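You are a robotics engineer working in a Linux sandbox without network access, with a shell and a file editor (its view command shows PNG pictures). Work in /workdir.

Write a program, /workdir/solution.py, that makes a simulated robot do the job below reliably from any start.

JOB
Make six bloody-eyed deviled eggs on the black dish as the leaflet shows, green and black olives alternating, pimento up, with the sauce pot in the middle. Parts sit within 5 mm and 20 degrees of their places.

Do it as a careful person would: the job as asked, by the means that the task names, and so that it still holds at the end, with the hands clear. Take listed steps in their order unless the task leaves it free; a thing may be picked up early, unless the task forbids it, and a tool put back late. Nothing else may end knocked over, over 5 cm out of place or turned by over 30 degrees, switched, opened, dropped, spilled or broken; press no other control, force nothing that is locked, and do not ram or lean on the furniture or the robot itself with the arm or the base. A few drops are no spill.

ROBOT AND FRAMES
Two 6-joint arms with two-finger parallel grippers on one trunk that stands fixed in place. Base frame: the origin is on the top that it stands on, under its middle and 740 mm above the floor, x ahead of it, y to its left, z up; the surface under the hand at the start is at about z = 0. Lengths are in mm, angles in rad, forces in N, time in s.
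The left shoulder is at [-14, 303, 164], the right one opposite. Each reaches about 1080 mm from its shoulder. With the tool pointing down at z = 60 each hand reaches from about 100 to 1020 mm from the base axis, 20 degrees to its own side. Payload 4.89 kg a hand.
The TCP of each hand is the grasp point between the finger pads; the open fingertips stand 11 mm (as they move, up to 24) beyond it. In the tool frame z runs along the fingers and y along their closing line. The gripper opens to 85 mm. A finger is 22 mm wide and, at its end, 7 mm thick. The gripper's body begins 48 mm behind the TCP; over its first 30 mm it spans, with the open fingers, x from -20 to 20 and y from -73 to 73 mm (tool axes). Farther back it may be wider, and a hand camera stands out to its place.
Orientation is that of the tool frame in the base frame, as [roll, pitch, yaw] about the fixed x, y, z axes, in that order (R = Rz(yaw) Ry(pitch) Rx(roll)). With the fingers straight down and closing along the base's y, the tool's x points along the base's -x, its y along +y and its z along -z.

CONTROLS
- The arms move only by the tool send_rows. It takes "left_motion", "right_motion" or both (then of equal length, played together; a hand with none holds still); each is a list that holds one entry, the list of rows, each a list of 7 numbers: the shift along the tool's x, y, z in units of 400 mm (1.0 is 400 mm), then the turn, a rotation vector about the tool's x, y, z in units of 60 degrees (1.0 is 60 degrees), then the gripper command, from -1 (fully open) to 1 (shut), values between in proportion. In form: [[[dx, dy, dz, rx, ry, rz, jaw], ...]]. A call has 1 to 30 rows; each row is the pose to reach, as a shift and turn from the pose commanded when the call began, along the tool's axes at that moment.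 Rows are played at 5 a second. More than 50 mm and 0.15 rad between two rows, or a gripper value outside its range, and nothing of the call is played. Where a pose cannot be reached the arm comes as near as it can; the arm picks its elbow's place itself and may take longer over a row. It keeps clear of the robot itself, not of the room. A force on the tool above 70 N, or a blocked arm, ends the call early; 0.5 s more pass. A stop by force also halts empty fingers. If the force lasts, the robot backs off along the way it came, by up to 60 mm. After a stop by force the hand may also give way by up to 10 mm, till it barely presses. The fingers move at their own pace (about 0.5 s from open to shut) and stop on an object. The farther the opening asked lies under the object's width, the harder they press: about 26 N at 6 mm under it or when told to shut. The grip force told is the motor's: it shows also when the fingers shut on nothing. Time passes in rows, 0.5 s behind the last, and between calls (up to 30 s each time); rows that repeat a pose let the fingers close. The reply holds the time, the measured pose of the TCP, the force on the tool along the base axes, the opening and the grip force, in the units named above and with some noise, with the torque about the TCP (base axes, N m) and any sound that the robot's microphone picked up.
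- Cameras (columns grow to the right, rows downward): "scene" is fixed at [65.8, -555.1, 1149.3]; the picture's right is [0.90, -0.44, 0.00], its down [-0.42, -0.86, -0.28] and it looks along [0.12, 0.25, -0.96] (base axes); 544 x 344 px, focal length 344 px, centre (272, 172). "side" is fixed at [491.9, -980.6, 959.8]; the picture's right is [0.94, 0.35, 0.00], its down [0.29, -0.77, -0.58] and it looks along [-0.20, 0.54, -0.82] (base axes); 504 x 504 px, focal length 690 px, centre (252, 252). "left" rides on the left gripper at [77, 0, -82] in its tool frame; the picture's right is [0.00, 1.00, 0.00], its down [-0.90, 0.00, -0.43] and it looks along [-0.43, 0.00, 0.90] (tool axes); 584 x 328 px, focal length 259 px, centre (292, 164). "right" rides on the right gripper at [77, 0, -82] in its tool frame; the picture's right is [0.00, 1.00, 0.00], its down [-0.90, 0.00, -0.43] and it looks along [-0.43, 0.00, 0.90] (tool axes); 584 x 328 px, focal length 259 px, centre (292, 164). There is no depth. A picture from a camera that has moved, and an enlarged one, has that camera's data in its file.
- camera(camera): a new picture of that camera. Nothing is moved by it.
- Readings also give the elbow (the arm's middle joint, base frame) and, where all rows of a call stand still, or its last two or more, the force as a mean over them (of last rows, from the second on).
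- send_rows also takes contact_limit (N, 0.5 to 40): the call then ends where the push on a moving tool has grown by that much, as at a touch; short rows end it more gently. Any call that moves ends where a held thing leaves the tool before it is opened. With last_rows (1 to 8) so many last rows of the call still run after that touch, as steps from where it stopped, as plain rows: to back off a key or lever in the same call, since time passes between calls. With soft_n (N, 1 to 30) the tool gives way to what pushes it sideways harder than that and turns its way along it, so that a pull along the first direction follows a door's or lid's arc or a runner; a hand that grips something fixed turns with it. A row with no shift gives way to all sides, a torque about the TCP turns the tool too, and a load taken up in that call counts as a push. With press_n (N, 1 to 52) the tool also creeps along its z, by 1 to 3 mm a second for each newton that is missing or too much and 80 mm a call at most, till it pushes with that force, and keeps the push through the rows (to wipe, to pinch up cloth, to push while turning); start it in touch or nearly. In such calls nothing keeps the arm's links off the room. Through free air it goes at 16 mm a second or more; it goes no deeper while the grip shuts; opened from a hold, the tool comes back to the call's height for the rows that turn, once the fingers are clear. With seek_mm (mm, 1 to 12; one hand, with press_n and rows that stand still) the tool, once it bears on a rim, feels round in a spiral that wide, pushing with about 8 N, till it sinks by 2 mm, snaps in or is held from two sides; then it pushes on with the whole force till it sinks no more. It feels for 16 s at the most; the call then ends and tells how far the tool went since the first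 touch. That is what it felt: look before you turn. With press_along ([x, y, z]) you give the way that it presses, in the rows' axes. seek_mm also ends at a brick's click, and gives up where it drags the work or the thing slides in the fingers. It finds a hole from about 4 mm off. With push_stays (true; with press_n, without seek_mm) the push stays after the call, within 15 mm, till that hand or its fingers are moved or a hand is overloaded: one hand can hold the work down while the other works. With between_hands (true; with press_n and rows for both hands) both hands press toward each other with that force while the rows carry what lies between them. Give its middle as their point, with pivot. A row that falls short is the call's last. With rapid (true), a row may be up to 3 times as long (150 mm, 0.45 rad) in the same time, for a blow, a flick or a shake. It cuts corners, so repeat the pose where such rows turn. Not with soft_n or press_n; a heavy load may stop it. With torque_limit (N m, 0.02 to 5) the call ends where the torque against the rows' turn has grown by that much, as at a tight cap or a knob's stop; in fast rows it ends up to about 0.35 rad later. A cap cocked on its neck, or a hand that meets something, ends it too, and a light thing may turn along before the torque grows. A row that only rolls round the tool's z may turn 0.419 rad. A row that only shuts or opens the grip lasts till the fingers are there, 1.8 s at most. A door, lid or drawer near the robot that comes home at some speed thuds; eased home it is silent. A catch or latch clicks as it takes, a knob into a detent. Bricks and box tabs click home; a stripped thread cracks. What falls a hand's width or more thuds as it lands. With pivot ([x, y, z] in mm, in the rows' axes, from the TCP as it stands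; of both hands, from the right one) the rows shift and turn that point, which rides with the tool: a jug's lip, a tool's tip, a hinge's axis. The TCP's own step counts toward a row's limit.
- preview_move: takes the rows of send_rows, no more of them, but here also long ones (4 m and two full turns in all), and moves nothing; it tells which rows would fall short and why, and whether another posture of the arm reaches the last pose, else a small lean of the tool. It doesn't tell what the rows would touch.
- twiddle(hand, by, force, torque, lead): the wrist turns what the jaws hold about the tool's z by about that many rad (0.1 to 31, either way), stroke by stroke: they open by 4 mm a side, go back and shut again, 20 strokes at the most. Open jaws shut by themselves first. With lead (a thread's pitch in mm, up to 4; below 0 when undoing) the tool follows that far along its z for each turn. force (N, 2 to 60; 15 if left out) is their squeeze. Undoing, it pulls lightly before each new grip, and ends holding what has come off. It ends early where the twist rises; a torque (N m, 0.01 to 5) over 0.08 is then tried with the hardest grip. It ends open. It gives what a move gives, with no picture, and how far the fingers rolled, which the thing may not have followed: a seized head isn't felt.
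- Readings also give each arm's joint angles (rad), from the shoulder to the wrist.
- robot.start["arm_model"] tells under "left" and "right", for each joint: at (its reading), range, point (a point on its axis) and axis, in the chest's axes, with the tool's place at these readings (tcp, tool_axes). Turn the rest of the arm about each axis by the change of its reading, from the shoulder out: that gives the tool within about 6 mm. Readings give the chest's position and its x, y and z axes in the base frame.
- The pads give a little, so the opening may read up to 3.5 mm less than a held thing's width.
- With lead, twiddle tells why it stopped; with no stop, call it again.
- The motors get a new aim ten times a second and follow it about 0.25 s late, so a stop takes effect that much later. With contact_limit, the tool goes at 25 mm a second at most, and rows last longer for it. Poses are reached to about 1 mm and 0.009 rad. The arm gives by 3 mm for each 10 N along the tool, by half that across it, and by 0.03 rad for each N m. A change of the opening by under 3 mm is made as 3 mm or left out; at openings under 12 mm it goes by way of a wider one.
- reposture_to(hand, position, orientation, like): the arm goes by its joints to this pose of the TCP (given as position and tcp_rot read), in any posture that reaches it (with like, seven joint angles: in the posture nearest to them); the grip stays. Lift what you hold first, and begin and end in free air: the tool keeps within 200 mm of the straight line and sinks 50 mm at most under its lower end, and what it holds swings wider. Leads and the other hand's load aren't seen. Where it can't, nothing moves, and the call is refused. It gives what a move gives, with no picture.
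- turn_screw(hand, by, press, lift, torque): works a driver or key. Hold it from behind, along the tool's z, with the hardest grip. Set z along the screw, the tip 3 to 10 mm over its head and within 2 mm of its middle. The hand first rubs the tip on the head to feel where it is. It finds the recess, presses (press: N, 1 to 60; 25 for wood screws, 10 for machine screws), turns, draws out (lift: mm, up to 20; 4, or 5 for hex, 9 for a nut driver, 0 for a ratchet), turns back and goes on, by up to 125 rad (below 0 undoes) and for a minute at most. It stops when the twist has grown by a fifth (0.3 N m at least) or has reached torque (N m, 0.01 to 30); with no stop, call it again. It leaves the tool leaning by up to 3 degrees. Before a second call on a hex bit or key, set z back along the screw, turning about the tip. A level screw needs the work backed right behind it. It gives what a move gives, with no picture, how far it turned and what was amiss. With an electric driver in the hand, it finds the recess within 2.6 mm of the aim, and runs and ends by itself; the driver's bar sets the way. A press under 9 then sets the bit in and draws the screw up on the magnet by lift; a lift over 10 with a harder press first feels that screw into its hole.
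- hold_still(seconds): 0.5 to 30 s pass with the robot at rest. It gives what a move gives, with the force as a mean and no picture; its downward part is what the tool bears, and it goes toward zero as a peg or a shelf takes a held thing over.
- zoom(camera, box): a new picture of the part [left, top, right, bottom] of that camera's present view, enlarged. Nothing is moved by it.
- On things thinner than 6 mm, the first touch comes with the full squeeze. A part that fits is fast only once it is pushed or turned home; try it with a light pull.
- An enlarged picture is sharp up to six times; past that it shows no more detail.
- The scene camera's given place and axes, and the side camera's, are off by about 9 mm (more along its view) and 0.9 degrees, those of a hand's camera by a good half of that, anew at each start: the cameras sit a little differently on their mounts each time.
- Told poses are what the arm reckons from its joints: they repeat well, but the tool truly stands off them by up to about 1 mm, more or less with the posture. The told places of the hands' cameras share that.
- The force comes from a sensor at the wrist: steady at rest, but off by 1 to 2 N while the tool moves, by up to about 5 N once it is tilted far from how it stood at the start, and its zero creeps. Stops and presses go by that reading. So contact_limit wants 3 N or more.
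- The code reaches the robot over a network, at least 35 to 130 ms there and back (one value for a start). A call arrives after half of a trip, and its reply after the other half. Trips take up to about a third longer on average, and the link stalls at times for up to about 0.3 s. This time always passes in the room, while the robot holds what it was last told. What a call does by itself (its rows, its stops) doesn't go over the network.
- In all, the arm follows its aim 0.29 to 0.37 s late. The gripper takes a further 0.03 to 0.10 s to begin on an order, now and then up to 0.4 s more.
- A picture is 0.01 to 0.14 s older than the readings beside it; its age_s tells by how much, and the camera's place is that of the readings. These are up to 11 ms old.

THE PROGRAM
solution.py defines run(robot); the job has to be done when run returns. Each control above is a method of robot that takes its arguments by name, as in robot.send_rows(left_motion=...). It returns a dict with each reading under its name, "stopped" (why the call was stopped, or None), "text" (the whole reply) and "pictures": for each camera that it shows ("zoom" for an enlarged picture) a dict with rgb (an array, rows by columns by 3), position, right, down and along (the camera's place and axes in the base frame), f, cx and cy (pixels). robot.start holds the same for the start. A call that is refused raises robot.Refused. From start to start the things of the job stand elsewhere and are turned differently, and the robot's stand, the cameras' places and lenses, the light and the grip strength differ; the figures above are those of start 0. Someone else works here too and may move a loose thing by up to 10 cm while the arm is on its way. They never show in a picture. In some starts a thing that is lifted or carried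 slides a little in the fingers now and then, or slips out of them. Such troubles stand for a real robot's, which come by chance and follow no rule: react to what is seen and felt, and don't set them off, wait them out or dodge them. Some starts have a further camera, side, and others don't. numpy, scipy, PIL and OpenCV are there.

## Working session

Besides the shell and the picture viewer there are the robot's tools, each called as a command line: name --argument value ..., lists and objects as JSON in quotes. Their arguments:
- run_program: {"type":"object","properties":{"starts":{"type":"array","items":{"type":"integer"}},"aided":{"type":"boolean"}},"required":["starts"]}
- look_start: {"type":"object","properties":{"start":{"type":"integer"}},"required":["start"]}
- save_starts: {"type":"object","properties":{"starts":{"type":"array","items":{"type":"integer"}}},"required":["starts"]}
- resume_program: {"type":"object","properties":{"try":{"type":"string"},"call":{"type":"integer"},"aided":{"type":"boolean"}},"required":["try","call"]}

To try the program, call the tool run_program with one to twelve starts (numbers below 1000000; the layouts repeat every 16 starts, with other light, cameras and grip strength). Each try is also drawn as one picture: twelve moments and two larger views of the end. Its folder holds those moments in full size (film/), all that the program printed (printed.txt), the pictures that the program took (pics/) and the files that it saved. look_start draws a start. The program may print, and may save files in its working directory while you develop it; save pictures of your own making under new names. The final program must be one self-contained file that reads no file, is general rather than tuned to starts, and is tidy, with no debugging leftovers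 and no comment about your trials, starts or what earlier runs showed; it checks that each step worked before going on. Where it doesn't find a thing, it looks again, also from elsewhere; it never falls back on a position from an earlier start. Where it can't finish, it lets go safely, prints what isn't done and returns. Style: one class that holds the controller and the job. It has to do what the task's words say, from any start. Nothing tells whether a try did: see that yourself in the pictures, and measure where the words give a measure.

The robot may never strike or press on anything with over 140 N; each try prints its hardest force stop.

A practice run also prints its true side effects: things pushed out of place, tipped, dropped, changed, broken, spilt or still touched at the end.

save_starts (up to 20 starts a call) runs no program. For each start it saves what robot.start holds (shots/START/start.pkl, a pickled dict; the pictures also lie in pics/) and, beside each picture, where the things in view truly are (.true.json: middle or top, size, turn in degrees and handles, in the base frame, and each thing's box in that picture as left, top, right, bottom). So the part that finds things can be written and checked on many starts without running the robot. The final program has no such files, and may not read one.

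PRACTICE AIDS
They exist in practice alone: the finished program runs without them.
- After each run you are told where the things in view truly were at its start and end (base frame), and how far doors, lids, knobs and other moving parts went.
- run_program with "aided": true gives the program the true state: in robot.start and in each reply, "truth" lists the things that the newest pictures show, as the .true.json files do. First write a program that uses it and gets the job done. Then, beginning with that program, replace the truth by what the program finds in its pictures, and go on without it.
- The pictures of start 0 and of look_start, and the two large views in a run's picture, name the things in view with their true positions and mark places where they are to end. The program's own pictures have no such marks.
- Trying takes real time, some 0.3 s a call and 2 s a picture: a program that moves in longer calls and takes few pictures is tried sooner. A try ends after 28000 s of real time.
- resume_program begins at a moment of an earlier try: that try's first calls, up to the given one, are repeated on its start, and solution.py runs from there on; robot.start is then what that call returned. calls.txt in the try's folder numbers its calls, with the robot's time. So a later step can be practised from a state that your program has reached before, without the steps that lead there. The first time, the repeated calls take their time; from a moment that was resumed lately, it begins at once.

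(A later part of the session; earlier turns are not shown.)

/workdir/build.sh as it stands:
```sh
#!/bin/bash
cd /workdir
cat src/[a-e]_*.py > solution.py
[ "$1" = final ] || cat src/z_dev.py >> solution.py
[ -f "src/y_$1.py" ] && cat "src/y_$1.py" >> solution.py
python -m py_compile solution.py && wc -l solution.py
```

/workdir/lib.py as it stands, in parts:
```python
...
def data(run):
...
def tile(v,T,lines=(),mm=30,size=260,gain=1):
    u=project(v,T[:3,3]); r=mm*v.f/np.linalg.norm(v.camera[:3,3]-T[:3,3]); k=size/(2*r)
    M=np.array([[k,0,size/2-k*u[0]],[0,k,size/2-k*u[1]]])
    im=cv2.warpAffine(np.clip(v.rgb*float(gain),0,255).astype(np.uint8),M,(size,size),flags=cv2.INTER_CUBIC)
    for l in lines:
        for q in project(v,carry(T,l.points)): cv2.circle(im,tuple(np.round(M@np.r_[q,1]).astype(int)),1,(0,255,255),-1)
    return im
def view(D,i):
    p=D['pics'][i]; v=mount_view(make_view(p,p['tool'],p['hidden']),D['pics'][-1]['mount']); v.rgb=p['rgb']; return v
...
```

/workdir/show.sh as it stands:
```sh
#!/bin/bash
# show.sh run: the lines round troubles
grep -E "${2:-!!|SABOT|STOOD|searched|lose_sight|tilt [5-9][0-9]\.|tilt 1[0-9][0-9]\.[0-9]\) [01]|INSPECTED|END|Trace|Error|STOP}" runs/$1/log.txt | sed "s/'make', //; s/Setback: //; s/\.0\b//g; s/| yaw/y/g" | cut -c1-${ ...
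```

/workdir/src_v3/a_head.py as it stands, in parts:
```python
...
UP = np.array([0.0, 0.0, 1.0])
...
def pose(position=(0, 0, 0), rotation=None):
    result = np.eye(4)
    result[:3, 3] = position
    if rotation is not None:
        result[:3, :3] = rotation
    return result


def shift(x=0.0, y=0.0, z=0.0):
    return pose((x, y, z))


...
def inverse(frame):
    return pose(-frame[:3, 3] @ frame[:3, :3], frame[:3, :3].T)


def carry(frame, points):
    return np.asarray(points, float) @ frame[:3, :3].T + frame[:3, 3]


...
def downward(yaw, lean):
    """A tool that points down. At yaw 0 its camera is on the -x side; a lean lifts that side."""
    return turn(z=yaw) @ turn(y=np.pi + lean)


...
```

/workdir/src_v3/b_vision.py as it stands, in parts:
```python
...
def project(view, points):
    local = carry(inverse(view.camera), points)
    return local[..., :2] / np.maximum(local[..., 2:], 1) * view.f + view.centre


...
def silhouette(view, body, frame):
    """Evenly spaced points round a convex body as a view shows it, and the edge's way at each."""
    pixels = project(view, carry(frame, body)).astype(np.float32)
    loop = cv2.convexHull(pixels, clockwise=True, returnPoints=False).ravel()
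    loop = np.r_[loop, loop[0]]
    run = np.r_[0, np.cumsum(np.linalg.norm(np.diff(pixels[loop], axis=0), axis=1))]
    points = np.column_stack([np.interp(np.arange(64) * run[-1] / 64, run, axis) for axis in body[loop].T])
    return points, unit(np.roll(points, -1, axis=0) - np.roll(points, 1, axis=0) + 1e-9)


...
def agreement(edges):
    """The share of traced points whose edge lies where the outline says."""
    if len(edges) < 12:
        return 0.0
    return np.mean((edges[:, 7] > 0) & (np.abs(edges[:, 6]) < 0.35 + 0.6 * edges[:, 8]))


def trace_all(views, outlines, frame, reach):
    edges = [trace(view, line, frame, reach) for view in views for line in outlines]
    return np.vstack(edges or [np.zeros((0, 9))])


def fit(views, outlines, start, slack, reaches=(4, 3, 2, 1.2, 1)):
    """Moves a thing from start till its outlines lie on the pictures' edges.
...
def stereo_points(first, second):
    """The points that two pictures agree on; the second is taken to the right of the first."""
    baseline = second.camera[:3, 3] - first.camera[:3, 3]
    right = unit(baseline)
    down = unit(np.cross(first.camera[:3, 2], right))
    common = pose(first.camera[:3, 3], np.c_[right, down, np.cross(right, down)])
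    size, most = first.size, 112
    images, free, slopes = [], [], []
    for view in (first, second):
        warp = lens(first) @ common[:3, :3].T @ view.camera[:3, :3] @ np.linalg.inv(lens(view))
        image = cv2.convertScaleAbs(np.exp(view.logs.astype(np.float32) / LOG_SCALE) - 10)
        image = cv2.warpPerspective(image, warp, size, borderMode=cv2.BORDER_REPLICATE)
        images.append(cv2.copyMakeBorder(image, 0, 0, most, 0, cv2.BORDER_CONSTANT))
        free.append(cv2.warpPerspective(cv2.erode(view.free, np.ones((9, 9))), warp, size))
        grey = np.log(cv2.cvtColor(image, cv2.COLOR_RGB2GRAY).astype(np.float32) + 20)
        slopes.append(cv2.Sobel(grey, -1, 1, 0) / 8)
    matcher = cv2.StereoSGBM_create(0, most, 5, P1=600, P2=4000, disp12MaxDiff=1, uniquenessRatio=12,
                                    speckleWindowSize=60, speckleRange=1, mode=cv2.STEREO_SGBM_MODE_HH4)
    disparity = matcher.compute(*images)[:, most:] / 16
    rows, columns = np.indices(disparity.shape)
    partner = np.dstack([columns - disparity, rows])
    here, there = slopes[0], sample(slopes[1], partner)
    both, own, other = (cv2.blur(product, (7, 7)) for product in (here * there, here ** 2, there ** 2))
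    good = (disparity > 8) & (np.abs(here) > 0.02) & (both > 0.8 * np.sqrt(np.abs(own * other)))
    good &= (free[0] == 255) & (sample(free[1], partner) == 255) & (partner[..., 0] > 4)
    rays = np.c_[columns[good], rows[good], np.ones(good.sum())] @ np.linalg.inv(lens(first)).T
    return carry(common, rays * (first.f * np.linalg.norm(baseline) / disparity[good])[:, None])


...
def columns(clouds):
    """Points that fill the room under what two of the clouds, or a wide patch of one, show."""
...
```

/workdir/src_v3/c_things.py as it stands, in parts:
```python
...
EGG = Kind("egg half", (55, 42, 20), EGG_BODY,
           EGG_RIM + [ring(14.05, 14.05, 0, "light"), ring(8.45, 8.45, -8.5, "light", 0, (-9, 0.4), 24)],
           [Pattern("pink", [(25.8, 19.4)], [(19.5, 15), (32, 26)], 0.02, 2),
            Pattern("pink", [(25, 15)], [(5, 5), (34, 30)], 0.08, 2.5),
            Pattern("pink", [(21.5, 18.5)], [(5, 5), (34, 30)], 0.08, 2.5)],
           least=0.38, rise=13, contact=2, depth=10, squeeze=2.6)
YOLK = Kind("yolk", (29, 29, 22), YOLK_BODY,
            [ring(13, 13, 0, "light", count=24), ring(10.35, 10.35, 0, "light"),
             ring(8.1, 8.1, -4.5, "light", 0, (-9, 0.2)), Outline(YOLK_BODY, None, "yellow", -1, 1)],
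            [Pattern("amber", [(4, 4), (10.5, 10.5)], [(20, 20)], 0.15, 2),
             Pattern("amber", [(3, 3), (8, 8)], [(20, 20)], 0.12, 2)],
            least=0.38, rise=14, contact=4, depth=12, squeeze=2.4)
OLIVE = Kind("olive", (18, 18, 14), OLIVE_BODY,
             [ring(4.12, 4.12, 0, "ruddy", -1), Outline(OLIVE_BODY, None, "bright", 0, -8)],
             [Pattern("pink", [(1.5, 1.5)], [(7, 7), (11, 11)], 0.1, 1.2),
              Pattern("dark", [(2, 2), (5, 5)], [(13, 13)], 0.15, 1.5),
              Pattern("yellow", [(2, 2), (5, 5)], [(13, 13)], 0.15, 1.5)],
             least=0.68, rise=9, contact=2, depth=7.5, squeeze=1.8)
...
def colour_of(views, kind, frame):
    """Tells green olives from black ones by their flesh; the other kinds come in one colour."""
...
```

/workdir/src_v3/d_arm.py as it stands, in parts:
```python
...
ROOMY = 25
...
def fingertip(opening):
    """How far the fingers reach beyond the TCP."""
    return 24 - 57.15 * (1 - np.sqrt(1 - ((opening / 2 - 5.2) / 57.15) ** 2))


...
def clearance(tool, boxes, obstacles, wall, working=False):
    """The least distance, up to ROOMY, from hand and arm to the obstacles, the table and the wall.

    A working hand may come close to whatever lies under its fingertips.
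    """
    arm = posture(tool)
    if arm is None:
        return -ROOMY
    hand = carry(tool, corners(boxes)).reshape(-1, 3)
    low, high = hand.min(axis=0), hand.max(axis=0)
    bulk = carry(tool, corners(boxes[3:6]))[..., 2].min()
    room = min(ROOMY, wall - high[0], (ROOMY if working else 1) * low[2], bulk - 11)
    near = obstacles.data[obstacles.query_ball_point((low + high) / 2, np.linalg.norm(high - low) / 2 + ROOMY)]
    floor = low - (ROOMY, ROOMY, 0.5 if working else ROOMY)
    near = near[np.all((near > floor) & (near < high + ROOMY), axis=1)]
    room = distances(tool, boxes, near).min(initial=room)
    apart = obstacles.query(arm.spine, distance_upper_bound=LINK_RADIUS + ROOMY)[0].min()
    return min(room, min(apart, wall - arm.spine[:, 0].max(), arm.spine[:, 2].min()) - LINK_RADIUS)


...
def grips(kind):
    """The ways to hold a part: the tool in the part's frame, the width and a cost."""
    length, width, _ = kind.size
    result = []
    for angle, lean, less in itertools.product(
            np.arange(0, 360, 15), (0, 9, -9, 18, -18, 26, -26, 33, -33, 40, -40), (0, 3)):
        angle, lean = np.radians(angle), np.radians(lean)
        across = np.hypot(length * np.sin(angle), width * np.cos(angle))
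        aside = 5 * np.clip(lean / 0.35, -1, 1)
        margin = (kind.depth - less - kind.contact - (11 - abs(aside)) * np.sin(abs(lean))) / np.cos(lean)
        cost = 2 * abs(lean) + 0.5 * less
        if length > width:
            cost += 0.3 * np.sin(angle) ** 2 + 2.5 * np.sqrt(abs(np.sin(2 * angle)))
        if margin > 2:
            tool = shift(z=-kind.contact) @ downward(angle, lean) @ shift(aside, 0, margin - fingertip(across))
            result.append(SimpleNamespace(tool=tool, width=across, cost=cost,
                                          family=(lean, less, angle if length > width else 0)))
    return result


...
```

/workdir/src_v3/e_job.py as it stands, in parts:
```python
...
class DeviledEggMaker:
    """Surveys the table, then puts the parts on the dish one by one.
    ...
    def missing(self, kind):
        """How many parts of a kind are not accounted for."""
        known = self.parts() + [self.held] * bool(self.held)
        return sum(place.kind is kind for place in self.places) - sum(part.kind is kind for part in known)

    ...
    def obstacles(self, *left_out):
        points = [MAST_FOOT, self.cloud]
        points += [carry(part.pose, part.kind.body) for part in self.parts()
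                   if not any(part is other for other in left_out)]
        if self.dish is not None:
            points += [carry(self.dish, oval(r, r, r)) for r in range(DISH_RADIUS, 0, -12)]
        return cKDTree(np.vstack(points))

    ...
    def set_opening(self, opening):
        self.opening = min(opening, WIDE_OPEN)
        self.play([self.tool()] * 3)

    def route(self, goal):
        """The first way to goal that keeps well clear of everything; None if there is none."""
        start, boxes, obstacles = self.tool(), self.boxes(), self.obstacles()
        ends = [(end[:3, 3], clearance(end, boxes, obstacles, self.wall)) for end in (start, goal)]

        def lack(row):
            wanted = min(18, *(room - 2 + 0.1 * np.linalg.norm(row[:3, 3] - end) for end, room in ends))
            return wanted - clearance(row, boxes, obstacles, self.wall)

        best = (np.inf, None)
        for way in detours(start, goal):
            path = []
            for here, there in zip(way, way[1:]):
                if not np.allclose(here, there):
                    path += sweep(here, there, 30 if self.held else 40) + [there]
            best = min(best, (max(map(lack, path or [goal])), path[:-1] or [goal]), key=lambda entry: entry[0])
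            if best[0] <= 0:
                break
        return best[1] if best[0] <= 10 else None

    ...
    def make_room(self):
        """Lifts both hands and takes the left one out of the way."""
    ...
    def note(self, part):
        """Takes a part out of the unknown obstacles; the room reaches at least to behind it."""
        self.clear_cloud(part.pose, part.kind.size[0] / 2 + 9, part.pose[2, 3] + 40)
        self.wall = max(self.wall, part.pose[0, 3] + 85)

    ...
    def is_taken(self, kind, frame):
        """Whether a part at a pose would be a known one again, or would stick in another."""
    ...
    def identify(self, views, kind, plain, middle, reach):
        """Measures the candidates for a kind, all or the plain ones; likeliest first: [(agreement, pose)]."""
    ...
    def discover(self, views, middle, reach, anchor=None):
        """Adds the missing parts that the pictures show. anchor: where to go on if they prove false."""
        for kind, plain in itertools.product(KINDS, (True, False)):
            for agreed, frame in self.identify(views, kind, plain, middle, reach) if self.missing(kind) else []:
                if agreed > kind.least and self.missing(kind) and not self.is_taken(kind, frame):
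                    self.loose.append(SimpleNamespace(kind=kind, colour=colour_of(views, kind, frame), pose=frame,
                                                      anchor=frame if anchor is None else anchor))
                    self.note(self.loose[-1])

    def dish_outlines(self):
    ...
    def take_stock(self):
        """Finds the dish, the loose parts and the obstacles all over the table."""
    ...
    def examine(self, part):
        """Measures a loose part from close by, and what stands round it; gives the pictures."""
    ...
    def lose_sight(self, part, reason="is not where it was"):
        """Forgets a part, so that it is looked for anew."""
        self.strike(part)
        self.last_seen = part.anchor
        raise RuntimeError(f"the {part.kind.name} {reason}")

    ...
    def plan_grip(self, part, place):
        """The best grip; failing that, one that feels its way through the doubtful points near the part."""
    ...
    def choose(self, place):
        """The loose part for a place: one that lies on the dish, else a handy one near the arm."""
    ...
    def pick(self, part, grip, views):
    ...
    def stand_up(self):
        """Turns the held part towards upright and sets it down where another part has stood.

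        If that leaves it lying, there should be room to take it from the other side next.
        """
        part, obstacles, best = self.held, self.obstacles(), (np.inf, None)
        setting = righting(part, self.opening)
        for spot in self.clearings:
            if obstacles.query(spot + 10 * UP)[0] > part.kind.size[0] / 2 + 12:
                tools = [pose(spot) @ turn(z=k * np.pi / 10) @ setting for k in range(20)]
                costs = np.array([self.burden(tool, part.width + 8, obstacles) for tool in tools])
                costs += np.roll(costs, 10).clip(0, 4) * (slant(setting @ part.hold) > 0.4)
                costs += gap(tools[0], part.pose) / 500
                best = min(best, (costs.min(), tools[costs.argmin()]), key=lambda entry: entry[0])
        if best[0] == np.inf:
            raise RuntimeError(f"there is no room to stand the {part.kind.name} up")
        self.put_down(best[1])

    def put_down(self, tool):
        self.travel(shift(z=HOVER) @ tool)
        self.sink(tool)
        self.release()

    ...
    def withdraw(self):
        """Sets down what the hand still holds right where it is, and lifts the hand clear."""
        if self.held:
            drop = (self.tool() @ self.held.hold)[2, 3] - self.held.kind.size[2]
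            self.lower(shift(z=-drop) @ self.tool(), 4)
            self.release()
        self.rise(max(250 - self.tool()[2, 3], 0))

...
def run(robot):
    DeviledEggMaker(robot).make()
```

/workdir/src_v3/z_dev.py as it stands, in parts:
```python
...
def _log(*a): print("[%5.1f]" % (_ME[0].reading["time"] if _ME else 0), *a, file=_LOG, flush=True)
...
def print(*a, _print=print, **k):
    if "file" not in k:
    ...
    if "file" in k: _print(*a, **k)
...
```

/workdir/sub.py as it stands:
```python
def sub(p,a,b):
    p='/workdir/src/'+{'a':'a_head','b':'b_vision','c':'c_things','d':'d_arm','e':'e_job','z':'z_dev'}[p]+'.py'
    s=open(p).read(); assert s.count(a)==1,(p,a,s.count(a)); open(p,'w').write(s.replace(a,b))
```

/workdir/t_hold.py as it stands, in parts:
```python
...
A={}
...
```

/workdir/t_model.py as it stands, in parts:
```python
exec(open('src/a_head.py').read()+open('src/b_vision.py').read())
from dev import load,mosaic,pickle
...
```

```bash
cd /workdir; for r in runs/026_*; do echo == $r; ./show.sh ${r#runs/} '!!|lose_sight|examine.*tilt ([1-9][0-9]|1[0-9][0-9])\.[0-9]\) [01]|INSPECTED|Trace|Error|STOP|text|stopped|seat False|mount' 170; done; python t_hold.py 026; cat runs/026_start98/printed.txt | head
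```

```text
== runs/026_start100
[107.7] mount 94 [-0.47 -0.28  8.56 -0.09  0.01  0.04] miss 0.14
[107.7] mount 104 [-0.55 -0.2   8.42 -0.09  0.02  0.06] miss 0.13
[332.5]   lose_sight (74 -224.2 19.5 y 157 tilt 0) 0.73   TRUE ? pic 83
[332.5] !! the egg half is not where it was pic 83 ['fill', 'pick', 'lose_sight'] (70 -221.6 79 y 157 tilt 33)
[801]   lower short 0.4 STOP (340.4 -345.8 53.5 y 2 tilt 19) 45.1 19.3
[810.9] INSPECTED ['0.84', '0.81', '0.84', '0.90', '0.85', '0.85', '0.91'] pic 203
== runs/026_start102
[105.1] mount 84 [ 0.72  4.91 -3.39 -0.54  0.43 -0.  ] miss 0.19
[105.1] mount 82 [ 0.66  4.88 -3.67 -0.54  0.43 -0.02] miss 0.18
[208.9]   stopped: stopped in row 3 (right hand): the held thing left the tool; the commanded pose is now the measured one (207.3 -328.5 70.7 y 42 tilt 25)
[760.3] INSPECTED ['0.79', '0.83', '0.81', '0.82', '0.76', '0.72', '0.88'] pic 194
== runs/026_start103
[100.7] mount 62 [-3.15  5.88  1.14  0.14 -0.61  0.1 ] miss 0.16
[100.7] mount 61 [-3.1   5.89  1.3   0.15 -0.61  0.11] miss 0.13
[251.4] examine egg half  (441.1 206.9 20.8 y 11 tilt 19.6) 0.90   TRUE err [ 0.   0.5 -0.6] yaw 11 tilt 19 dyed  pic 66
[777] INSPECTED ['0.78', '0.69', '0.76', '0.78', '0.73', '0.75', '0.88'] pic 194
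== runs/026_start106
[ 95.7] mount 139 [ 0.24  1.15 -0.56  0.22 -0.4  -0.26] miss 0.18
[ 95.7] mount 144 [ 0.31  1.09 -0.64  0.2  -0.41 -0.26] miss 0.19
[304.4] examine egg half  (217.5 184.8 21.2 y 104 tilt 42.5) 0.88   TRUE err [ 1.3  1.5 -0.1] yaw -76 tilt 41 dyed  pic 82
[322.9]   stopped: stopped in row 3 (right hand): the held thing left the tool; the commanded pose is now the measured one (211.3 182.3 32.7 y 159 tilt 23)
[332.2]   stopped: stopped in row 3 (right hand): the held thing left the tool; the commanded pose is now the measured one (211.3 182.2 32.9 y 159 tilt 23)
[509]   stopped: stopped in row 3 (right hand): the held thing left the tool; the commanded pose is now the measured one (281.3 -276 36.8 y 32 tilt 0)
[740.2] INSPECTED ['0.72', '0.75', '0.86', '0.83', '0.85', '0.82', '0.88'] pic 194
== runs/026_start108
[ 95.8] mount 110 [ 3.73 -4.45 -3.03  0.27  0.29 -0.32] miss 0.16
[ 95.8] mount 107 [ 3.63 -4.7  -3.21  0.22  0.3  -0.33] miss 0.14
[199.2]   lower short 0.5 STOP (322.1 -223.5 39 y -31 tilt 1) 41.2 3.9
[780.7]   lower short 0.9 STOP (381 -259.2 47.7 y 28 tilt 1) 44 18.1
[789.7] INSPECTED ['0.73', '0.77', '0.78', '0.78', '0.77', '0.84', '0.89'] pic 192
== runs/026_start111
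[ 99.8] mount 122 [-4.67 -3.91 -1.83 -0.4   0.55 -0.22] miss 0.14
[ 99.8] mount 128 [-4.72 -3.85 -1.7  -0.39  0.56 -0.22] miss 0.14
[297.5] examine egg half  (365.9 -29.6 22.2 y 139 tilt 32.2) 0.92   TRUE err [ 1.1 -0.8 -0.3] yaw -41 tilt 32 dyed  pic 82
[418.9]   stopped: stopped in row 3 (right hand): the held thing left the tool; the commanded pose is now the measured one (289.1 -609 37.9 y -48 tilt 0)
[528.6] examine olive green (383.1 -606.8 18.9 y -2 tilt 11.6) 0.85   TRUE err [1.6 0.5 1. ] yaw -89 tilt 0 green pic 146
[703.6]   lower short 1.1 STOP (260.7 -351.8 51.6 y 63 tilt 37) 43.5 21.1
[712.3] INSPECTED ['0.82', '0.77', '0.79', '0.80', '0.86', '0.72', '0.85'] pic 194
== runs/026_start97
[104.3] mount 129 [ 3.62 -1.22  3.88 -0.08 -0.28  0.24] miss 0.15
[104.3] mount 132 [ 3.61 -1.05  4.   -0.05 -0.27  0.25] miss 0.15
[289.6]   lower short 0.8 STOP (417.1 -154.4 36.5 y 54 tilt 2) 54 4.7
[807.3] INSPECTED ['0.80', '0.76', '0.83', '0.74', '0.83', '0.83', '0.85'] pic 194
== runs/026_start98
[107.1] mount 80 [-2.95 -6.38 -3.61  0.28  0.34  0.03] miss 0.22
[107.1] mount 85 [-2.84 -6.4  -3.76  0.27  0.33  0.03] miss 0.24
[236.4] examine egg half  (403.6 156.7 21.1 y 15 tilt 37.1) 0.83   TRUE ? pic 58
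[273.8]   lower short 1.3 STOP (229.3 -140.1 40.7 y 76 tilt 14) 52 2.8
[464.2]   stopped: stopped in row 3 (right hand): the held thing left the tool; the commanded pose is now the measured one (202.8 -339.3 38.4 y 77 tilt 26)
[465.7]   lose_hold (202.8 -339.2 81 y 77 tilt 26) stopped in row 4 (right hand): the held thing left the tool; the commanded pose is now the measured one 26.5 0.1
[465.7] !! the yolk slipped out pic 107 ['fill', 'pick', 'move', 'follow', 'play', 'lose_hold'] (202.8 -339.2 81 y 77 tilt 26)
[526.4]   stopped: stopped in row 3 (right hand): the held thing left the tool; the commanded pose is now the measured one (263.5 -402.8 40 y -30 tilt 18)
[537.4]   lower short 0.9 STOP (346 -208 56.1 y 45 tilt 17) 28.3 3.9
[831.5] INSPECTED ['0.79', '0.78', '0.70', '0.79', '0.79', '0.81', '0.84'] pic 203
DONE     black  n= 16 xy [1.09 1.58 2.  ] z [-0.3   0.    0.7   1.45  1.7 ] tilt [0.5 3.  3. ]
DONE     dyed   n= 41 xy [1.   1.5  1.75] z [-0.4 -0.1  0.3  0.8  1.5] tilt [0. 0. 0.]
DONE     green  n= 24 xy [1.   1.5  1.94] z [0.   0.2  0.8  1.17 1.4 ] tilt [1. 3. 4.]
DONE     yolk   n= 40 xy [0.82 1.6  2.11] z [-0.2  0.1  1.   1.7  2.4] tilt [2. 4. 5.]
examine  black  n= 16 xy [1.07 1.44 1.58] z [-0.4 -0.4 -0.1  0.4  0.7] tilt [0. 0. 0.]
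examine  dyed   n= 40 xy [0.89 1.75 2.18] z [-1.8  -1.11 -0.65 -0.1   0.2 ] tilt [ 0.  0. 19.]
examine  green  n= 24 xy [1.04 1.62 1.91] z [-0.7  -0.54 -0.1   0.47  1.  ] tilt [0. 0. 0.]
examine  yolk   n= 41 xy [1.08 1.5  1.97] z [-1.  -0.5 -0.1  0.4  0.7] tilt [0. 0. 0.]
hold     black  n= 16 xy [0.92 1.62 2.  ] z [-1.   -0.7   0.1   1.35  2.  ] tilt [0. 1. 1.]
hold     dyed   n= 41 xy [0.95 1.68 2.21] z [-1.9 -1.2 -0.3  0.4  0.7] tilt [1. 2. 2.]
hold     green  n= 24 xy [0.64 1.71 1.91] z [-1.   -0.4   0.2   0.84  2.2 ] tilt [0. 1. 9.]
hold     yolk   n= 40 xy [0.98 1.66 1.92] z [-1.   -0.7  -0.2   0.26  1.6 ] tilt [0. 1. 2.]
placed 19 setbacks 1
```

```bash
cd /workdir && w(){ awk -F'[][]' -v a=$2 -v b=$3 '$2+0>=a && $2+0<=b' runs/$1/log.txt | sed 's/stopped in row//; s/; the commanded pose is now the measured one//; s/(right hand)//; s/| yaw/y/g' | cut -c1-170; echo; }; w 026_start106 300 375; w 026_start102 195 212; w 026_start98 232 280;  w 026_start98 450 470; w 026_start111 526 556; grep -n "jaw" runs/026_*/log.txt | wc -l; grep -h squeeze runs/026_*/log.txt | awk '{print $(NF-3)}' | sort -n | awk '{a[NR]=$1} END{print NR, a[1], a[int(NR/2)], a[NR-12], a[NR-10], a[NR-9], a[NR-8], a[NR-7]}'
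```

```text
[304.4] examine egg half  (217.5 184.8 21.2 y 104 tilt 42.5) 0.88   TRUE err [ 1.3  1.5 -0.1] yaw -76.0 tilt 41 dyed  pic 82
[304.4]   grip (211.2 182.0 33.3 y 159 tilt 23) w 48.9 cost 3.80 -33.0 0
[322.9]   stopped:  3 : the held thing left the tool (211.3 182.3 32.7 y 159 tilt 23)
[328.8]     jaw 44.5 45.2 1.1
[332.2]   stopped:  3 : the held thing left the tool (211.3 182.2 32.9 y 159 tilt 23)
[332.2]     jaw 43.6 45.2 2.6
[334.9]   squeeze 43.1 44.8 4.4 last fit 0.88
[345.7]   hold 0.98 [ 0.05  0.4   0.27 -3.45 -0.71 -4.8 ]   TRUE err [ 0.8  1.6 -0.1] yaw -142.0 tilt 1 dyed  pic 84
[345.7]   seat (406.6 -73.4 27.8 y 30 tilt 0.0) ['0.98', '0.94'] dish (347.8 -107.6 14.8 y -30 tilt 0.0)
[350.5]   lower short 0.2  (405.4 -77.0 41.3 y 69 tilt 32) 44.8 4.8
[353.3]   DONE 0.94 (-0.8 -0.2 0.3 y 1 tilt 0.6)   TRUE err [1.  1.2 0.1] yaw -148.0 tilt 0 dyed  pic 86
[361.2] examine yolk  (228.4 -402.8 25.0 y 0 tilt 0.0) 0.92   TRUE err [ 0.4  1.2 -1. ] yaw -88.0 tilt 0 yolk  pic 90
[361.2]   grip (230.6 -400.7 38.7 y 45 tilt 26) w 29.0 cost 0.91 26.0 0
[369.0]   squeeze 26.6 28.1 3.6 last fit 0.94
[374.2]   hold 1.07 [ 0.71  0.87  0.35 -0.65 -0.39 -0.35]   TRUE err [-0.2  1.5 -0.6] yaw -73.0 tilt 0 yolk  pic 92
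[374.2]   seat (288.7 -142.0 41.8 y -150 tilt 0.0) ['0.63', '0.58'] dish (346.6 -107.9 14.8 y -30 tilt 0.0)

[200.1]     jaw 51.6 52.8 1.0
[203.1]   squeeze 50.7 52.4 3.3 last fit 0.90
[207.5]   hold 0.96 [ 0.13  0.28  1.02 -0.09  0.84 -0.58]   TRUE err [-0.4 -0.1 -1.6] yaw 148.0 tilt 0 dyed  pic 52
[207.5]   seat (205.2 -330.3 27.9 y 148 tilt 0.0) ['0.96', '0.85'] dish (262.6 -366.7 14.9 y 28 tilt 0.0)
[208.9]   stopped:  3 : the held thing left the tool (207.3 -328.5 70.7 y 42 tilt 25)

[236.4] examine egg half  (403.6 156.7 21.1 y 15 tilt 37.1) 0.83   TRUE ? pic 58
[236.4]   grip (402.9 164.0 30.6 y -62 tilt 22) w 54.2 cost 2.68 18.0 0
[251.8]     jaw 51.6 52.5 2.2
[255.1]     jaw 51.0 52.0 2.7
[258.4]   squeeze 50.5 52.0 3.4 last fit 0.79
[267.9]   hold 0.95 [-0.68  0.9  -1.32 -1.06  3.8   0.74]   TRUE ? pic 60
[267.9]   seat (228.5 -138.9 27.8 y 149 tilt 0.0) ['0.95', '0.80'] dish (287.0 -173.6 14.8 y -31 tilt 0.0)
[273.8]   lower short 1.3 STOP (229.3 -140.1 40.7 y 76 tilt 14) 52.0 2.8
[276.9]   DONE 0.86 (-0.2 -0.8 1.3 y 0 tilt 0.7)   TRUE ? pic 62

[452.1] examine yolk  (202.5 -342.3 25.2 y 0 tilt 0.0) 0.89   TRUE err [-0.5  0.7 -0.8] yaw -88.0 tilt 0 yolk  pic 106
[452.1]   grip (203.3 -339.3 38.9 y 75 tilt 26) w 29.0 cost 0.91 26.0 0
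[460.5]     jaw 26.6 27.6 2.2
[464.2]   stopped:  3 : the held thing left the tool (202.8 -339.3 38.4 y 77 tilt 26)
[464.2]   squeeze 26.0 27.3 3.4 last fit 0.90
[465.7]   lose_hold (202.8 -339.2 81.0 y 77 tilt 26)  4 : the held thing left the tool 26.5 0.1
[465.7] !! Setback: the yolk slipped out pic 107 ['make', 'fill', 'pick', 'move', 'follow', 'play', 'lose_hold'] (202.8 -339.2 81.0 y 77 tilt 26)

[528.6] examine olive green (383.1 -606.8 18.9 y -2 tilt 11.6) 0.85   TRUE err [1.6 0.5 1. ] yaw -89.0 tilt 0 green pic 146
[528.6]   grip (383.3 -611.3 37.0 y -32 tilt 23) w 18.0 cost 0.63 18.0 0
[539.6]   squeeze 16.2 18.0 6.6 last fit 0.80
[545.1]   hold 0.94 [-0.3  -0.5   1.64  2.93 -3.33  1.08]   TRUE err [ 0.5  0.6 -1. ] yaw -19.0 tilt 9 green pic 148
[545.1]   seat (256.4 -285.2 51.7 y 93 tilt 0.0) ['0.71', '0.99'] dish (260.3 -351.8 15.7 y -27 tilt 0.0)
[550.0]   lower short 0.4  (260.1 -283.9 72.4 y 33 tilt 22) 18.0 6.1
[552.7]   DONE 0.91 (-3.1 0.1 0.3 y -28 tilt 3.8)   TRUE err [-0.1 -1.   1.1] yaw -18.0 tilt 1 green pic 150

76
153 3.3 4.0 5.6 6.5 6.6 7.1 16.3
```

```bash
cd /workdir && grep -B3 -E "squeeze \S+ \S+ (6\.[3-9]|7\.[0-9]|8\.[0-9]) " runs/02[356]_*/log.txt | grep -E "grip|squeeze|jaw" | sed 's/runs\///; s/\/log.txt//' | cut -c1-130; awk -F'[][]' '$2+0>=208 && $2+0<=218' runs/026_start102/log.txt | cut -c1-150; echo; grep -h -A1 "left the tool" runs/02[2356]_*/log.txt | grep -v "^--" | grep -v "stopped:" | awk '{print $2,$3}' | sed 's/^[0-9.]*\] //' | awk '{print $1}' | sort | uniq -c
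```

```text
023_start0-[192.4]   grip (378.0 -535.7 35.4 | yaw 30 tilt 33) w 18.0 cost 1.15 33.0 0
023_start0-[199.4]     jaw 16.2 17.6 2.8
023_start0:[202.6]   squeeze 15.7 17.6 6.4 last fit 0.95
025_start6-[885.3]   grip (341.8 -610.4 32.0 | yaw -73 tilt 40) w 18.0 cost 4.16 40.0 0
025_start6-[893.0]     jaw 16.2 17.0 3.1
025_start6-[896.0]     jaw 15.8 17.0 3.1
025_start6:[899.0]   squeeze 15.3 17.0 6.3 last fit 0.99
026_start102-[312.1]   grip (435.8 -80.9 39.6 | yaw -35 tilt 0) w 42.0 cost 0.00 0.0 0
026_start102-[319.0]     jaw 39.4 41.2 2.9
026_start102-[322.0]     jaw 38.9 41.2 3.1
026_start102:[325.2]   squeeze 38.5 41.2 7.1 last fit 0.94
026_start111-[528.6]   grip (383.3 -611.3 37.0 | yaw -32 tilt 23) w 18.0 cost 0.63 18.0 0
026_start111:[539.6]   squeeze 16.2 18.0 6.6 last fit 0.80
026_start98-[383.7]   grip (210.1 -402.7 39.2 | yaw 15 tilt 33) w 29.0 cost 1.15 33.0 0
026_start98-[392.1]     jaw 26.6 27.6 2.8
026_start98-[395.2]     jaw 26.1 27.6 3.2
026_start98:[398.3]   squeeze 25.7 27.3 6.5 last fit 0.92
[208.9]   stopped: stopped in row 3 (right hand): the held thing left the tool; the commanded pose is now the measured one (207.3 -328.5 70.7 | yaw 42
[212.5]   lower short 0.6  (207.5 -328.8 41.2 | yaw 43 tilt 26) 51.6 1.1
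[215.3]   DONE 0.83 (0.1 -0.2 0.3 | yaw -175 tilt 0.4)   TRUE err [-0.8 -0.1  0.1] yaw 153.0 tilt 0 dyed  pic 54

      2 !!
     11 jaw
      2 lose_hold
      1 lower
      9 squeeze
```

```bash
cd /workdir && cat > src/y_dent.py <<'E'


def _make(self):
    self.make_room(); self.take_stock()
    for kind, place in ((EGG, self.steps[0][0]), (YOLK, self.steps[1][0]), (OLIVE, self.steps[2][0])):
        part = self.choose(place); views = self.examine(part)
        DeviledEggMaker.squeeze = lambda s, k, w: (s.set_opening(w - 7), _log("hard", s.reading["right_opening"], s.reading["right_grasp_force"]), s.robot.hold_still(seconds=8))
        self.pick(part, self.plan_grip(part, place), views)
        _log("lifted", self.reading["right_opening"], self.reading["right_grasp_force"], self.reading["text"][-300:])
        self.put_down(self.held.pose @ inverse(self.held.hold))
        self.examine(part)
    self.withdraw()
DeviledEggMaker.make = _make
E
./build.sh dent
```

```text
1585 solution.py
```

run_program --starts '[0]' --aided true

```text
start 0: the program crashed; ended at 242 s after 144 calls; force stops 0; side effects: none; picture: runs/027_start0/film.png
truly, at the start (base frame, mm): deviled egg dish middle [373.0, -308.0, 8.0], turned -91.0 degrees; yolk ball middle [215.0, -488.0, 15.0], turned -86.0 degrees; green olive middle [321.0, -487.0, 11.0], turned -86.0 degrees; dyed egg half middle [100.0, -88.0, 10.0], turned 77.0 degrees; yolk ball middle [219.0, -550.0, 15.0], turned -86.0 degrees; black olive middle [325.0, -543.0, 11.0], turned -86.0 degrees; dyed egg half middle [232.0, -134.0, 19.0], turned 114.0 degrees; yolk ball middle [223.0, -612.0, 15.0], turned -86.0 degrees; green olive middle [375.0, -596.0, 11.0], turned -86.0 degrees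; dyed egg half middle [319.0, -127.0, 19.0], turned 124.0 degrees; yolk ball middle [273.0, -484.0, 15.0], turned -86.0 degrees; black olive middle [329.0, -599.0, 11.0], turned -86.0 degrees; dyed egg half middle [528.0, -71.0, 10.0], turned -88.0 degrees; yolk ball middle [277.0, -546.0, 15.0], turned -86.0 degrees; green olive middle [371.0, -540.0, 11.0], turned -86.0 degrees; dyed egg half middle [406.0, -99.0, 19.0], turned 134.0 degrees
truly, at the end (base frame, mm): deviled egg dish middle [373.0, -308.0, 8.0], turned -91.0 degrees; yolk ball middle [215.0, -488.0, 15.0], turned -86.0 degrees; green olive middle [321.0, -487.0, 11.0], turned -86.0 degrees; dyed egg half middle [100.0, -88.0, 10.0], turned 77.0 degrees; yolk ball middle [219.0, -550.0, 15.0], turned -86.0 degrees; black olive middle [325.0, -543.0, 11.0], turned -86.0 degrees; dyed egg half middle [233.0, -133.0, 19.0], turned 114.0 degrees; yolk ball middle [223.0, -612.0, 15.0], turned -86.0 degrees; green olive middle [375.0, -596.0, 11.0], turned -86.0 degrees; dyed egg half middle [319.0, -127.0, 19.0], turned 124.0 degrees; yolk ball middle [273.0, -484.0, 15.0], turned -86.0 degrees; black olive middle [329.0, -599.0, 11.0], turned -86.0 degrees; dyed egg half middle [528.0, -71.0, 10.0], turned -88.0 degrees; yolk ball middle [256.0, -568.0, 15.0], turned -90.0 degrees; green olive middle [371.0, -540.0, 11.0], turned -86.0 degrees; dyed egg half middle [406.0, -99.0, 19.0], turned 134.0 degrees
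placed 0 setbacks 0
Traceback (most recent call last):
  File "solution.py", line 1567, in run
    try: job.make()
         ~~~~~~~~^^
  File "solution.py", line 1580, in _make
    self.pick(part, self.plan_grip(part, place), views)
    ~~~~~~~~~^^^^^^^^^^^^^^^^^^^^^^^^^^^^^^^^^^^^^^^^^^
  File "solution.py", line 1513, in outer
    r = inner(self, *a, **k)
  File "solution.py", line 1300, in pick
    self.lose_sight(part)
    ~~~~~~~~~~~~~~~^^^^^^
  File "solution.py", line 1513, in outer
    r = inner(self, *a, **k)
  File "solution.py", line 1210, in lose_sight
    raise RuntimeError(f"the {part.kind.name} {reason}")
RuntimeError: the olive is not where it was
```

```bash
cd /workdir && grep -v loose runs/027_start0/log.txt | cut -c1-220 | head -40
```

```text
[102.4] mount 122 [ 2.12  0.99  1.37  0.57  0.18 -0.18] miss 0.21
[102.4] mount 125 [ 2.22  0.94  1.48  0.57  0.17 -0.19] miss 0.20
[120.5] dish (373.4 -307.4 14.8 | yaw 29 tilt 0.0) 0.94 [([373.0, -308.0, 8.0], -91.0)]
[120.5] cloud 18006 wall 650 cpu 54
[153.5] examine egg half  (232.2 -133.8 27.7 | yaw 114 tilt 0.0) 0.95   TRUE err [ 0.2  0.2 -1.3] yaw 114.0 tilt 0 dyed  pic 41
[153.5]   grip (232.2 -133.9 39.5 | yaw 114 tilt 0) w 42.0 cost 0.00 0.0 0
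[161.1] hard 40.4 16.1
[171.4] lifted 40.4 16.3 : 40.4
right_grasp_force: 16.3
right_joint angles: [0.613, -0.223, 0.0, 2.491, 2.265, 1.566, -1.374]
right_elbow: [-21.3, -467.9, 578.8]
right joints allow a turn about the tool's z of: [4.363, -1.571]
chest position: [-0.1, 0.0, 164.2]
chest axes: [[1.0, 0.0, 0.0], [0.0, 1.0, 0.0], [0.0, 0.0, 1.0]]
[176.2]   lower short 0.5  (231.5 -133.2 39.5 | yaw 114 tilt 0) 40.4 15.7
[185.4] examine egg half  (233.0 -132.5 27.8 | yaw 113 tilt 0.0) 0.97   TRUE err [-0.   0.5 -1.2] yaw 114.0 tilt 0 dyed  pic 46
[194.6] examine yolk  (215.7 -488.0 25.4 | yaw 0 tilt 0.0) 0.90   TRUE err [ 0.7 -0.  -0.6] yaw -86.0 tilt 0 yolk  pic 50
[194.6]   grip (218.4 -489.6 39.1 | yaw -30 tilt 26) w 29.0 cost 0.91 26.0 0
[204.8] hard 27.6 15.9
[215.1] lifted 27.6 16.0  27.6
right_grasp_force: 16.0
right_joint angles: [-0.979, -0.438, 0.0, 2.562, 1.698, 1.745, -0.361]
right_elbow: [-35.0, -266.0, 549.1]
right joints allow a turn about the tool's z of: [3.316, -2.618]
chest position: [-0.1, 0.0, 164.2]
chest axes: [[1.0, 0.0, 0.0], [0.0, 1.0, 0.0], [0.0, 0.0, 1.0]]
[220.1]   lower short 0.7  (217.3 -489.6 38.9 | yaw -33 tilt 26) 27.6 16.2
[230.7] examine yolk  (215.5 -488.0 25.1 | yaw -3 tilt 0.0) 0.92   TRUE err [ 0.5 -0.  -0.9] yaw -86.0 tilt 0 yolk  pic 55
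[237.1] examine olive green (321.7 -486.7 16.8 | yaw -0 tilt 0.0) 0.95   TRUE err [ 0.7  0.3 -1.2] yaw -86.0 tilt 0 green pic 59
[237.1]   grip (321.7 -486.7 33.2 | yaw -15 tilt 0) w 18.0 cost 0.00 0.0 0
[241.4]   lose_sight (321.7 -486.8 16.7 | yaw -5 tilt 0.0) 0.83   TRUE err [ 0.7  0.3 -1.2] yaw -86.0 tilt 0 green pic 60
Traceback (most recent call last):
  File "solution.py", line 1567, in run
    try: job.make()
         ~~~~~~~~^^
  File "solution.py", line 1580, in _make
    self.pick(part, self.plan_grip(part, place), views)
    ~~~~~~~~~^^^^^^^^^^^^^^^^^^^^^^^^^^^^^^^^^^^^^^^^^^
  File "solution.py", line 1513, in outer
    r = inner(self, *a, **k)
```

```bash
cd /workdir && cat > t_v.py <<'E'
from lib import *
D=data('027_start0'); T=shift(321.7,-486.8,16.7); vs=[view(D,i) for i in range(55,60)]
for v in vs: print([ '%.2f'%agreement(trace_all([v],[l],T,1.5)) for l in OLIVE.outlines],[len(trace_all([v],[l],T,1.5)) for l in OLIVE.outlines])
v=vs[-1]; im=v.rgb.copy()
E=trace_all([v],OLIVE.outlines,T,1.5); print(E[::4,6:9].T)
im=cv2.resize(im,None,fx=2,fy=2)
for e in E:
    cv2.circle(im,tuple(np.round(project(v,carry(T,e[:3]))*2+.5).astype(int)),1,(0,255,255) if e[7] else (255,0,255),-1)
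cv2.imwrite('view/a.png',im[...,::-1])
E
python t_v.py
```

```text
['1.00', '1.00'] [48, 46]
['1.00', '0.84'] [48, 50]
['1.00', '0.83'] [48, 64]
['1.00', '0.90'] [48, 52]
['0.31', '0.42'] [48, 48]
[[ 0.84  0.62  0.21 -0.27 -0.59 -0.74 -0.75 -0.58 -0.25  0.21  0.64  0.84  0.35  0.7   0.86  0.93  1.    0.95  0.8   0.5  -0.15 -0.39 -0.04  0.19]
 [ 1.    1.    1.    1.    1.    1.    1.    1.    1.    1.    1.    1.    1.    1.    1.    1.    1.    1.    1.    1.    1.    1.    1.    1.  ]
 [ 0.15  0.15  0.15  0.15  0.15  0.15  0.15  0.15  0.15  0.15  0.15  0.15  0.16  0.16  0.16  0.16  0.16  0.16  0.16  0.16  0.16  0.16  0.16  0.16]]
```

View /workdir/view/a.png

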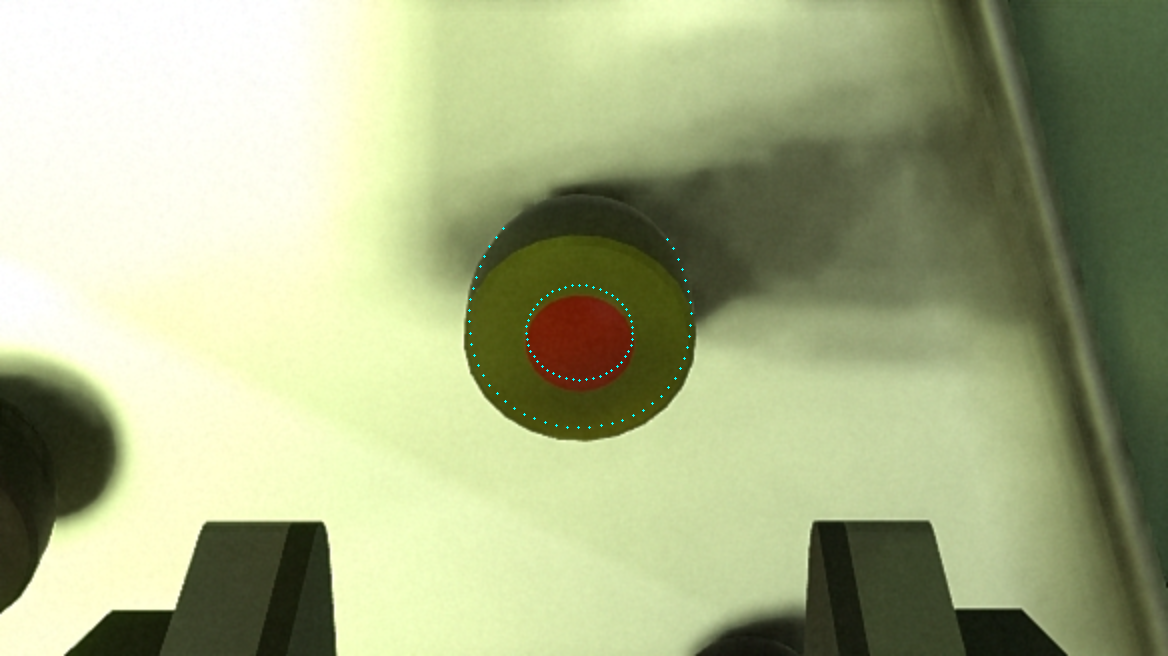

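```bash
cd /workdir && cat > /tmp/ed.py <<'E'
from sub import sub
sub('e','''        frame, _ = fit(views + [view], outlines, part.pose, (2, 2, 2, 1e-3, 1e-3, 0.1), (2, 1.2, 1))
        if agreement(trace_all([view], outlines, frame, 1.5)) < 0.4:
            self.lose_sight(part)
        part.pose, tool = frame, frame @ grip.tool
''','''        refit = functools.partial(fit, outlines=kind.outlines, start=part.pose,
                                  slack=(2, 2, 2, 1e-3, 1e-3, 0.1), reaches=(2, 1.2, 1))
        if refit([view])[1] < 0.45:
            self.failed_poses.append(tool)
            self.lose_sight(part)
        part.pose, _ = refit(views + [view])
        tool = part.pose @ grip.tool
''')
sub('e','''        kind, outlines = part.kind, part.kind.outlines
        self.opening = grip.width + 11''','''        kind = part.kind
        self.opening = grip.width + 11''')
E
PYTHONPATH=. python /tmp/ed.py; cat > t_v.py <<'E'
from lib import *
D=data('027_start0'); rows=[]
for ids,T,mm in (((37,39,42,44),shift(232.6,-133,27.8),36),((46,48,51,53),shift(215.6,-488,25.3),22)):
    rows.append(np.hstack([tile(view(D,i),T,(),mm,300) for i in ids]))
cv2.imwrite('view/a.png',np.vstack(rows)[...,::-1])
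E
python t_v.py; grep -il dent runs/*/printed.txt runs/*/calls.txt | head
```

```text
(no output)
```

View /workdir/view/a.png

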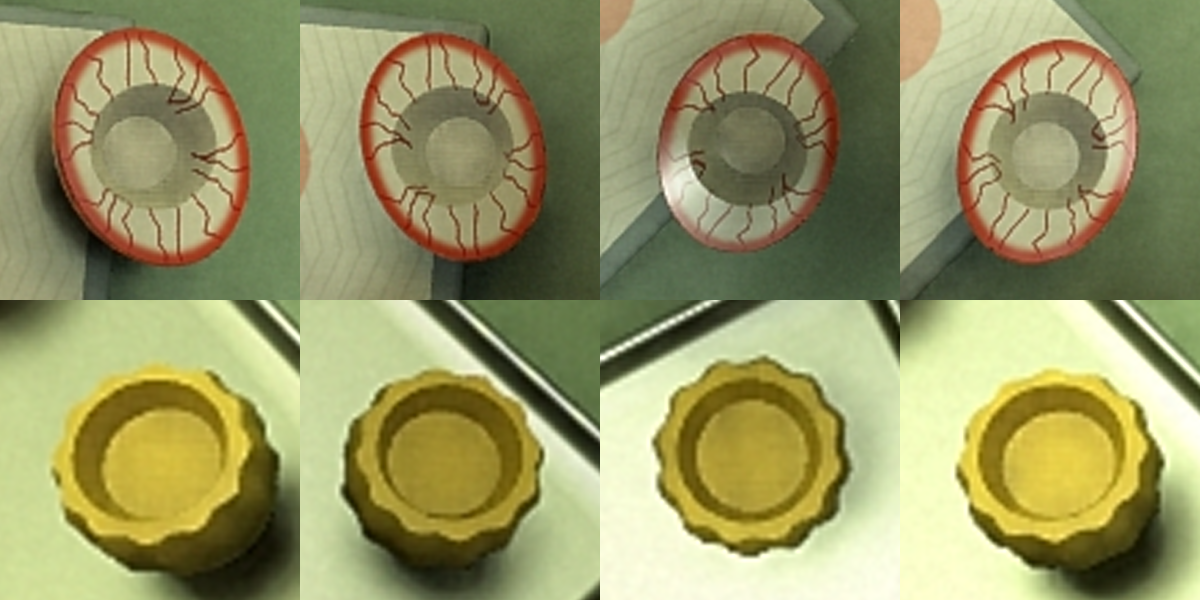

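```bash
cd /workdir && rm src/y_dent.py && cat > /tmp/ed.py <<'E'
from sub import sub
sub('e','''            if force > 3.2:
                return
            opening -= min((4.8 - force) / 4, 0.9)''','''            if force > 2.9:
                return
            opening -= min((4.4 - force) / 4, 0.9)''')
sub('z','<= 3.2','<= 2.9')
E
PYTHONPATH=. python /tmp/ed.py; cat > lint.py <<'E'
import ast,re,collections
src=open('solution.py').read(); t=ast.parse(src)
use=collections.Counter(re.findall(r'\w+',src))
for n in ast.walk(t):
    if isinstance(n,(ast.FunctionDef,ast.ClassDef)) and use[n.name]<2 and n.name not in('run','__init__'): print('unused',n.name)
    if isinstance(n,ast.FunctionDef):
        st={x.id for x in ast.walk(n) if isinstance(x,ast.Name) and isinstance(x.ctx,ast.Store)}|{a.arg for a in n.args.args}
        ld={x.id for x in ast.walk(n) if isinstance(x,ast.Name) and isinstance(x.ctx,ast.Load)}
        if st-ld-{'_','self'}: print('unused local',n.name,st-ld-{'_','self'})
        g={m.name for m in t.body if isinstance(m,ast.FunctionDef)}
        if st&g: print('shadow',n.name,st&g)
for n in t.body:
    if isinstance(n,ast.Assign):
        for x in ast.walk(n.targets[0]):
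            if isinstance(x,ast.Name) and use[x.id]<2: print('unused const',x.id)
import builtins
known={x.id for x in ast.walk(t) if isinstance(x,ast.Name) and isinstance(x.ctx,ast.Store)}|{a.arg for x in ast.walk(t) if isinstance(x,ast.arguments) for a in x.args+[x.vararg,x.kwarg] if a}|{n.name for n in ast.walk(t) if isinstance(n,(ast.FunctionDef,ast.ClassDef,ast.ExceptHandler))}|{(a.asname or a.name) for n in t.body if isinstance(n,(ast.Import,ast.ImportFrom)) for a in n.names}|set(dir(builtins))
print('undefined',{x.id for x in ast.walk(t) if isinstance(x,ast.Name)}-known)
for i,l in enumerate(src.splitlines(),1):
    if len(l)>110: print(i,len(l),l.strip()[:60])
E
./build.sh final; python lint.py
```

```text
1495 solution.py
shadow silhouette {'run'}
shadow spot {'radius'}
shadow sight {'radius'}
shadow stereo_points {'columns'}
shadow stand_up {'spot'}
undefined set()
671 111 near = obstacles.data[obstacles.query_ball_point((low + high
730 111 tool = shift(z=-kind.contact) @ downward(angle, lean) @ shif
926 111 best = min(best, (max(map(lack, path or [goal])), path[:-1] 
1118 112 for agreed, frame in self.identify(views, kind, plain, middl
1120 114 self.loose.append(SimpleNamespace(kind=kind, colour=colour_o
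```

```bash
cd /workdir && cat > /tmp/ed.py <<'E'
from sub import sub
sub('b','''    run = np.r_[0, np.cumsum(np.linalg.norm(np.diff(pixels[loop], axis=0), axis=1))]
    points = np.column_stack([np.interp(np.arange(64) * run[-1] / 64, run, axis) for axis in body[loop].T])
''','''    arc = np.r_[0, np.cumsum(np.linalg.norm(np.diff(pixels[loop], axis=0), axis=1))]
    points = np.column_stack([np.interp(np.arange(64) * arc[-1] / 64, arc, axis) for axis in body[loop].T])
''')
s=open('src/b_vision.py').read()
assert s.count('radius')==6,s.count('radius')
s=s.replace('radius','reach')
s=s.replace('''    rows, columns = np.indices(disparity.shape)
    partner = np.dstack([columns - disparity, rows])''','''    v, u = np.indices(disparity.shape)
    partner = np.dstack([u - disparity, v])''').replace('np.c_[columns[good], rows[good],','np.c_[u[good], v[good],')
open('src/b_vision.py','w').write(s)
sub('d','''    near = obstacles.data[obstacles.query_ball_point((low + high) / 2, np.linalg.norm(high - low) / 2 + ROOMY)]
''','''    extent = np.linalg.norm(high - low) / 2 + ROOMY
    near = obstacles.data[obstacles.query_ball_point((low + high) / 2, extent)]
''')
sub('d','''            tool = shift(z=-kind.contact) @ downward(angle, lean) @ shift(aside, 0, margin - fingertip(across))
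''','''            tool = (shift(z=-kind.contact) @ downward(angle, lean)
                    @ shift(aside, 0, margin - fingertip(across)))
''')
sub('e','''            best = min(best, (max(map(lack, path or [goal])), path[:-1] or [goal]), key=lambda entry: entry[0])
''','''            worst = max(map(lack, path or [goal]))
            if worst < best[0]:
                best = (worst, path[:-1] or [goal])
''')
sub('e','''            for agreed, frame in self.identify(views, kind, plain, middle, reach) if self.missing(kind) else []:
                if agreed > kind.least and self.missing(kind) and not self.is_taken(kind, frame):
                    self.loose.append(SimpleNamespace(kind=kind, colour=colour_of(views, kind, frame), pose=frame,
                                                      anchor=frame if anchor is None else anchor))
                    self.note(self.loose[-1])
''','''            if not self.missing(kind):
                continue
            for agreed, frame in self.identify(views, kind, plain, middle, reach):
                if agreed > kind.least and self.missing(kind) and not self.is_taken(kind, frame):
                    part = SimpleNamespace(kind=kind, colour=colour_of(views, kind, frame), pose=frame,
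                                           anchor=frame if anchor is None else anchor)
                    self.loose.append(part)
                    self.note(part)
''')
sub('e','''        for spot in self.clearings:
            if obstacles.query(spot + 10 * UP)[0] > part.kind.size[0] / 2 + 12:
                tools = [pose(spot) @''','''        for clearing in self.clearings:
            if obstacles.query(clearing + 10 * UP)[0] > part.kind.size[0] / 2 + 12:
                tools = [pose(clearing) @''')
E
PYTHONPATH=. python /tmp/ed.py; ./build.sh final; python lint.py; ./build.sh
```

```text
1502 solution.py
undefined set()
1582 solution.py
```

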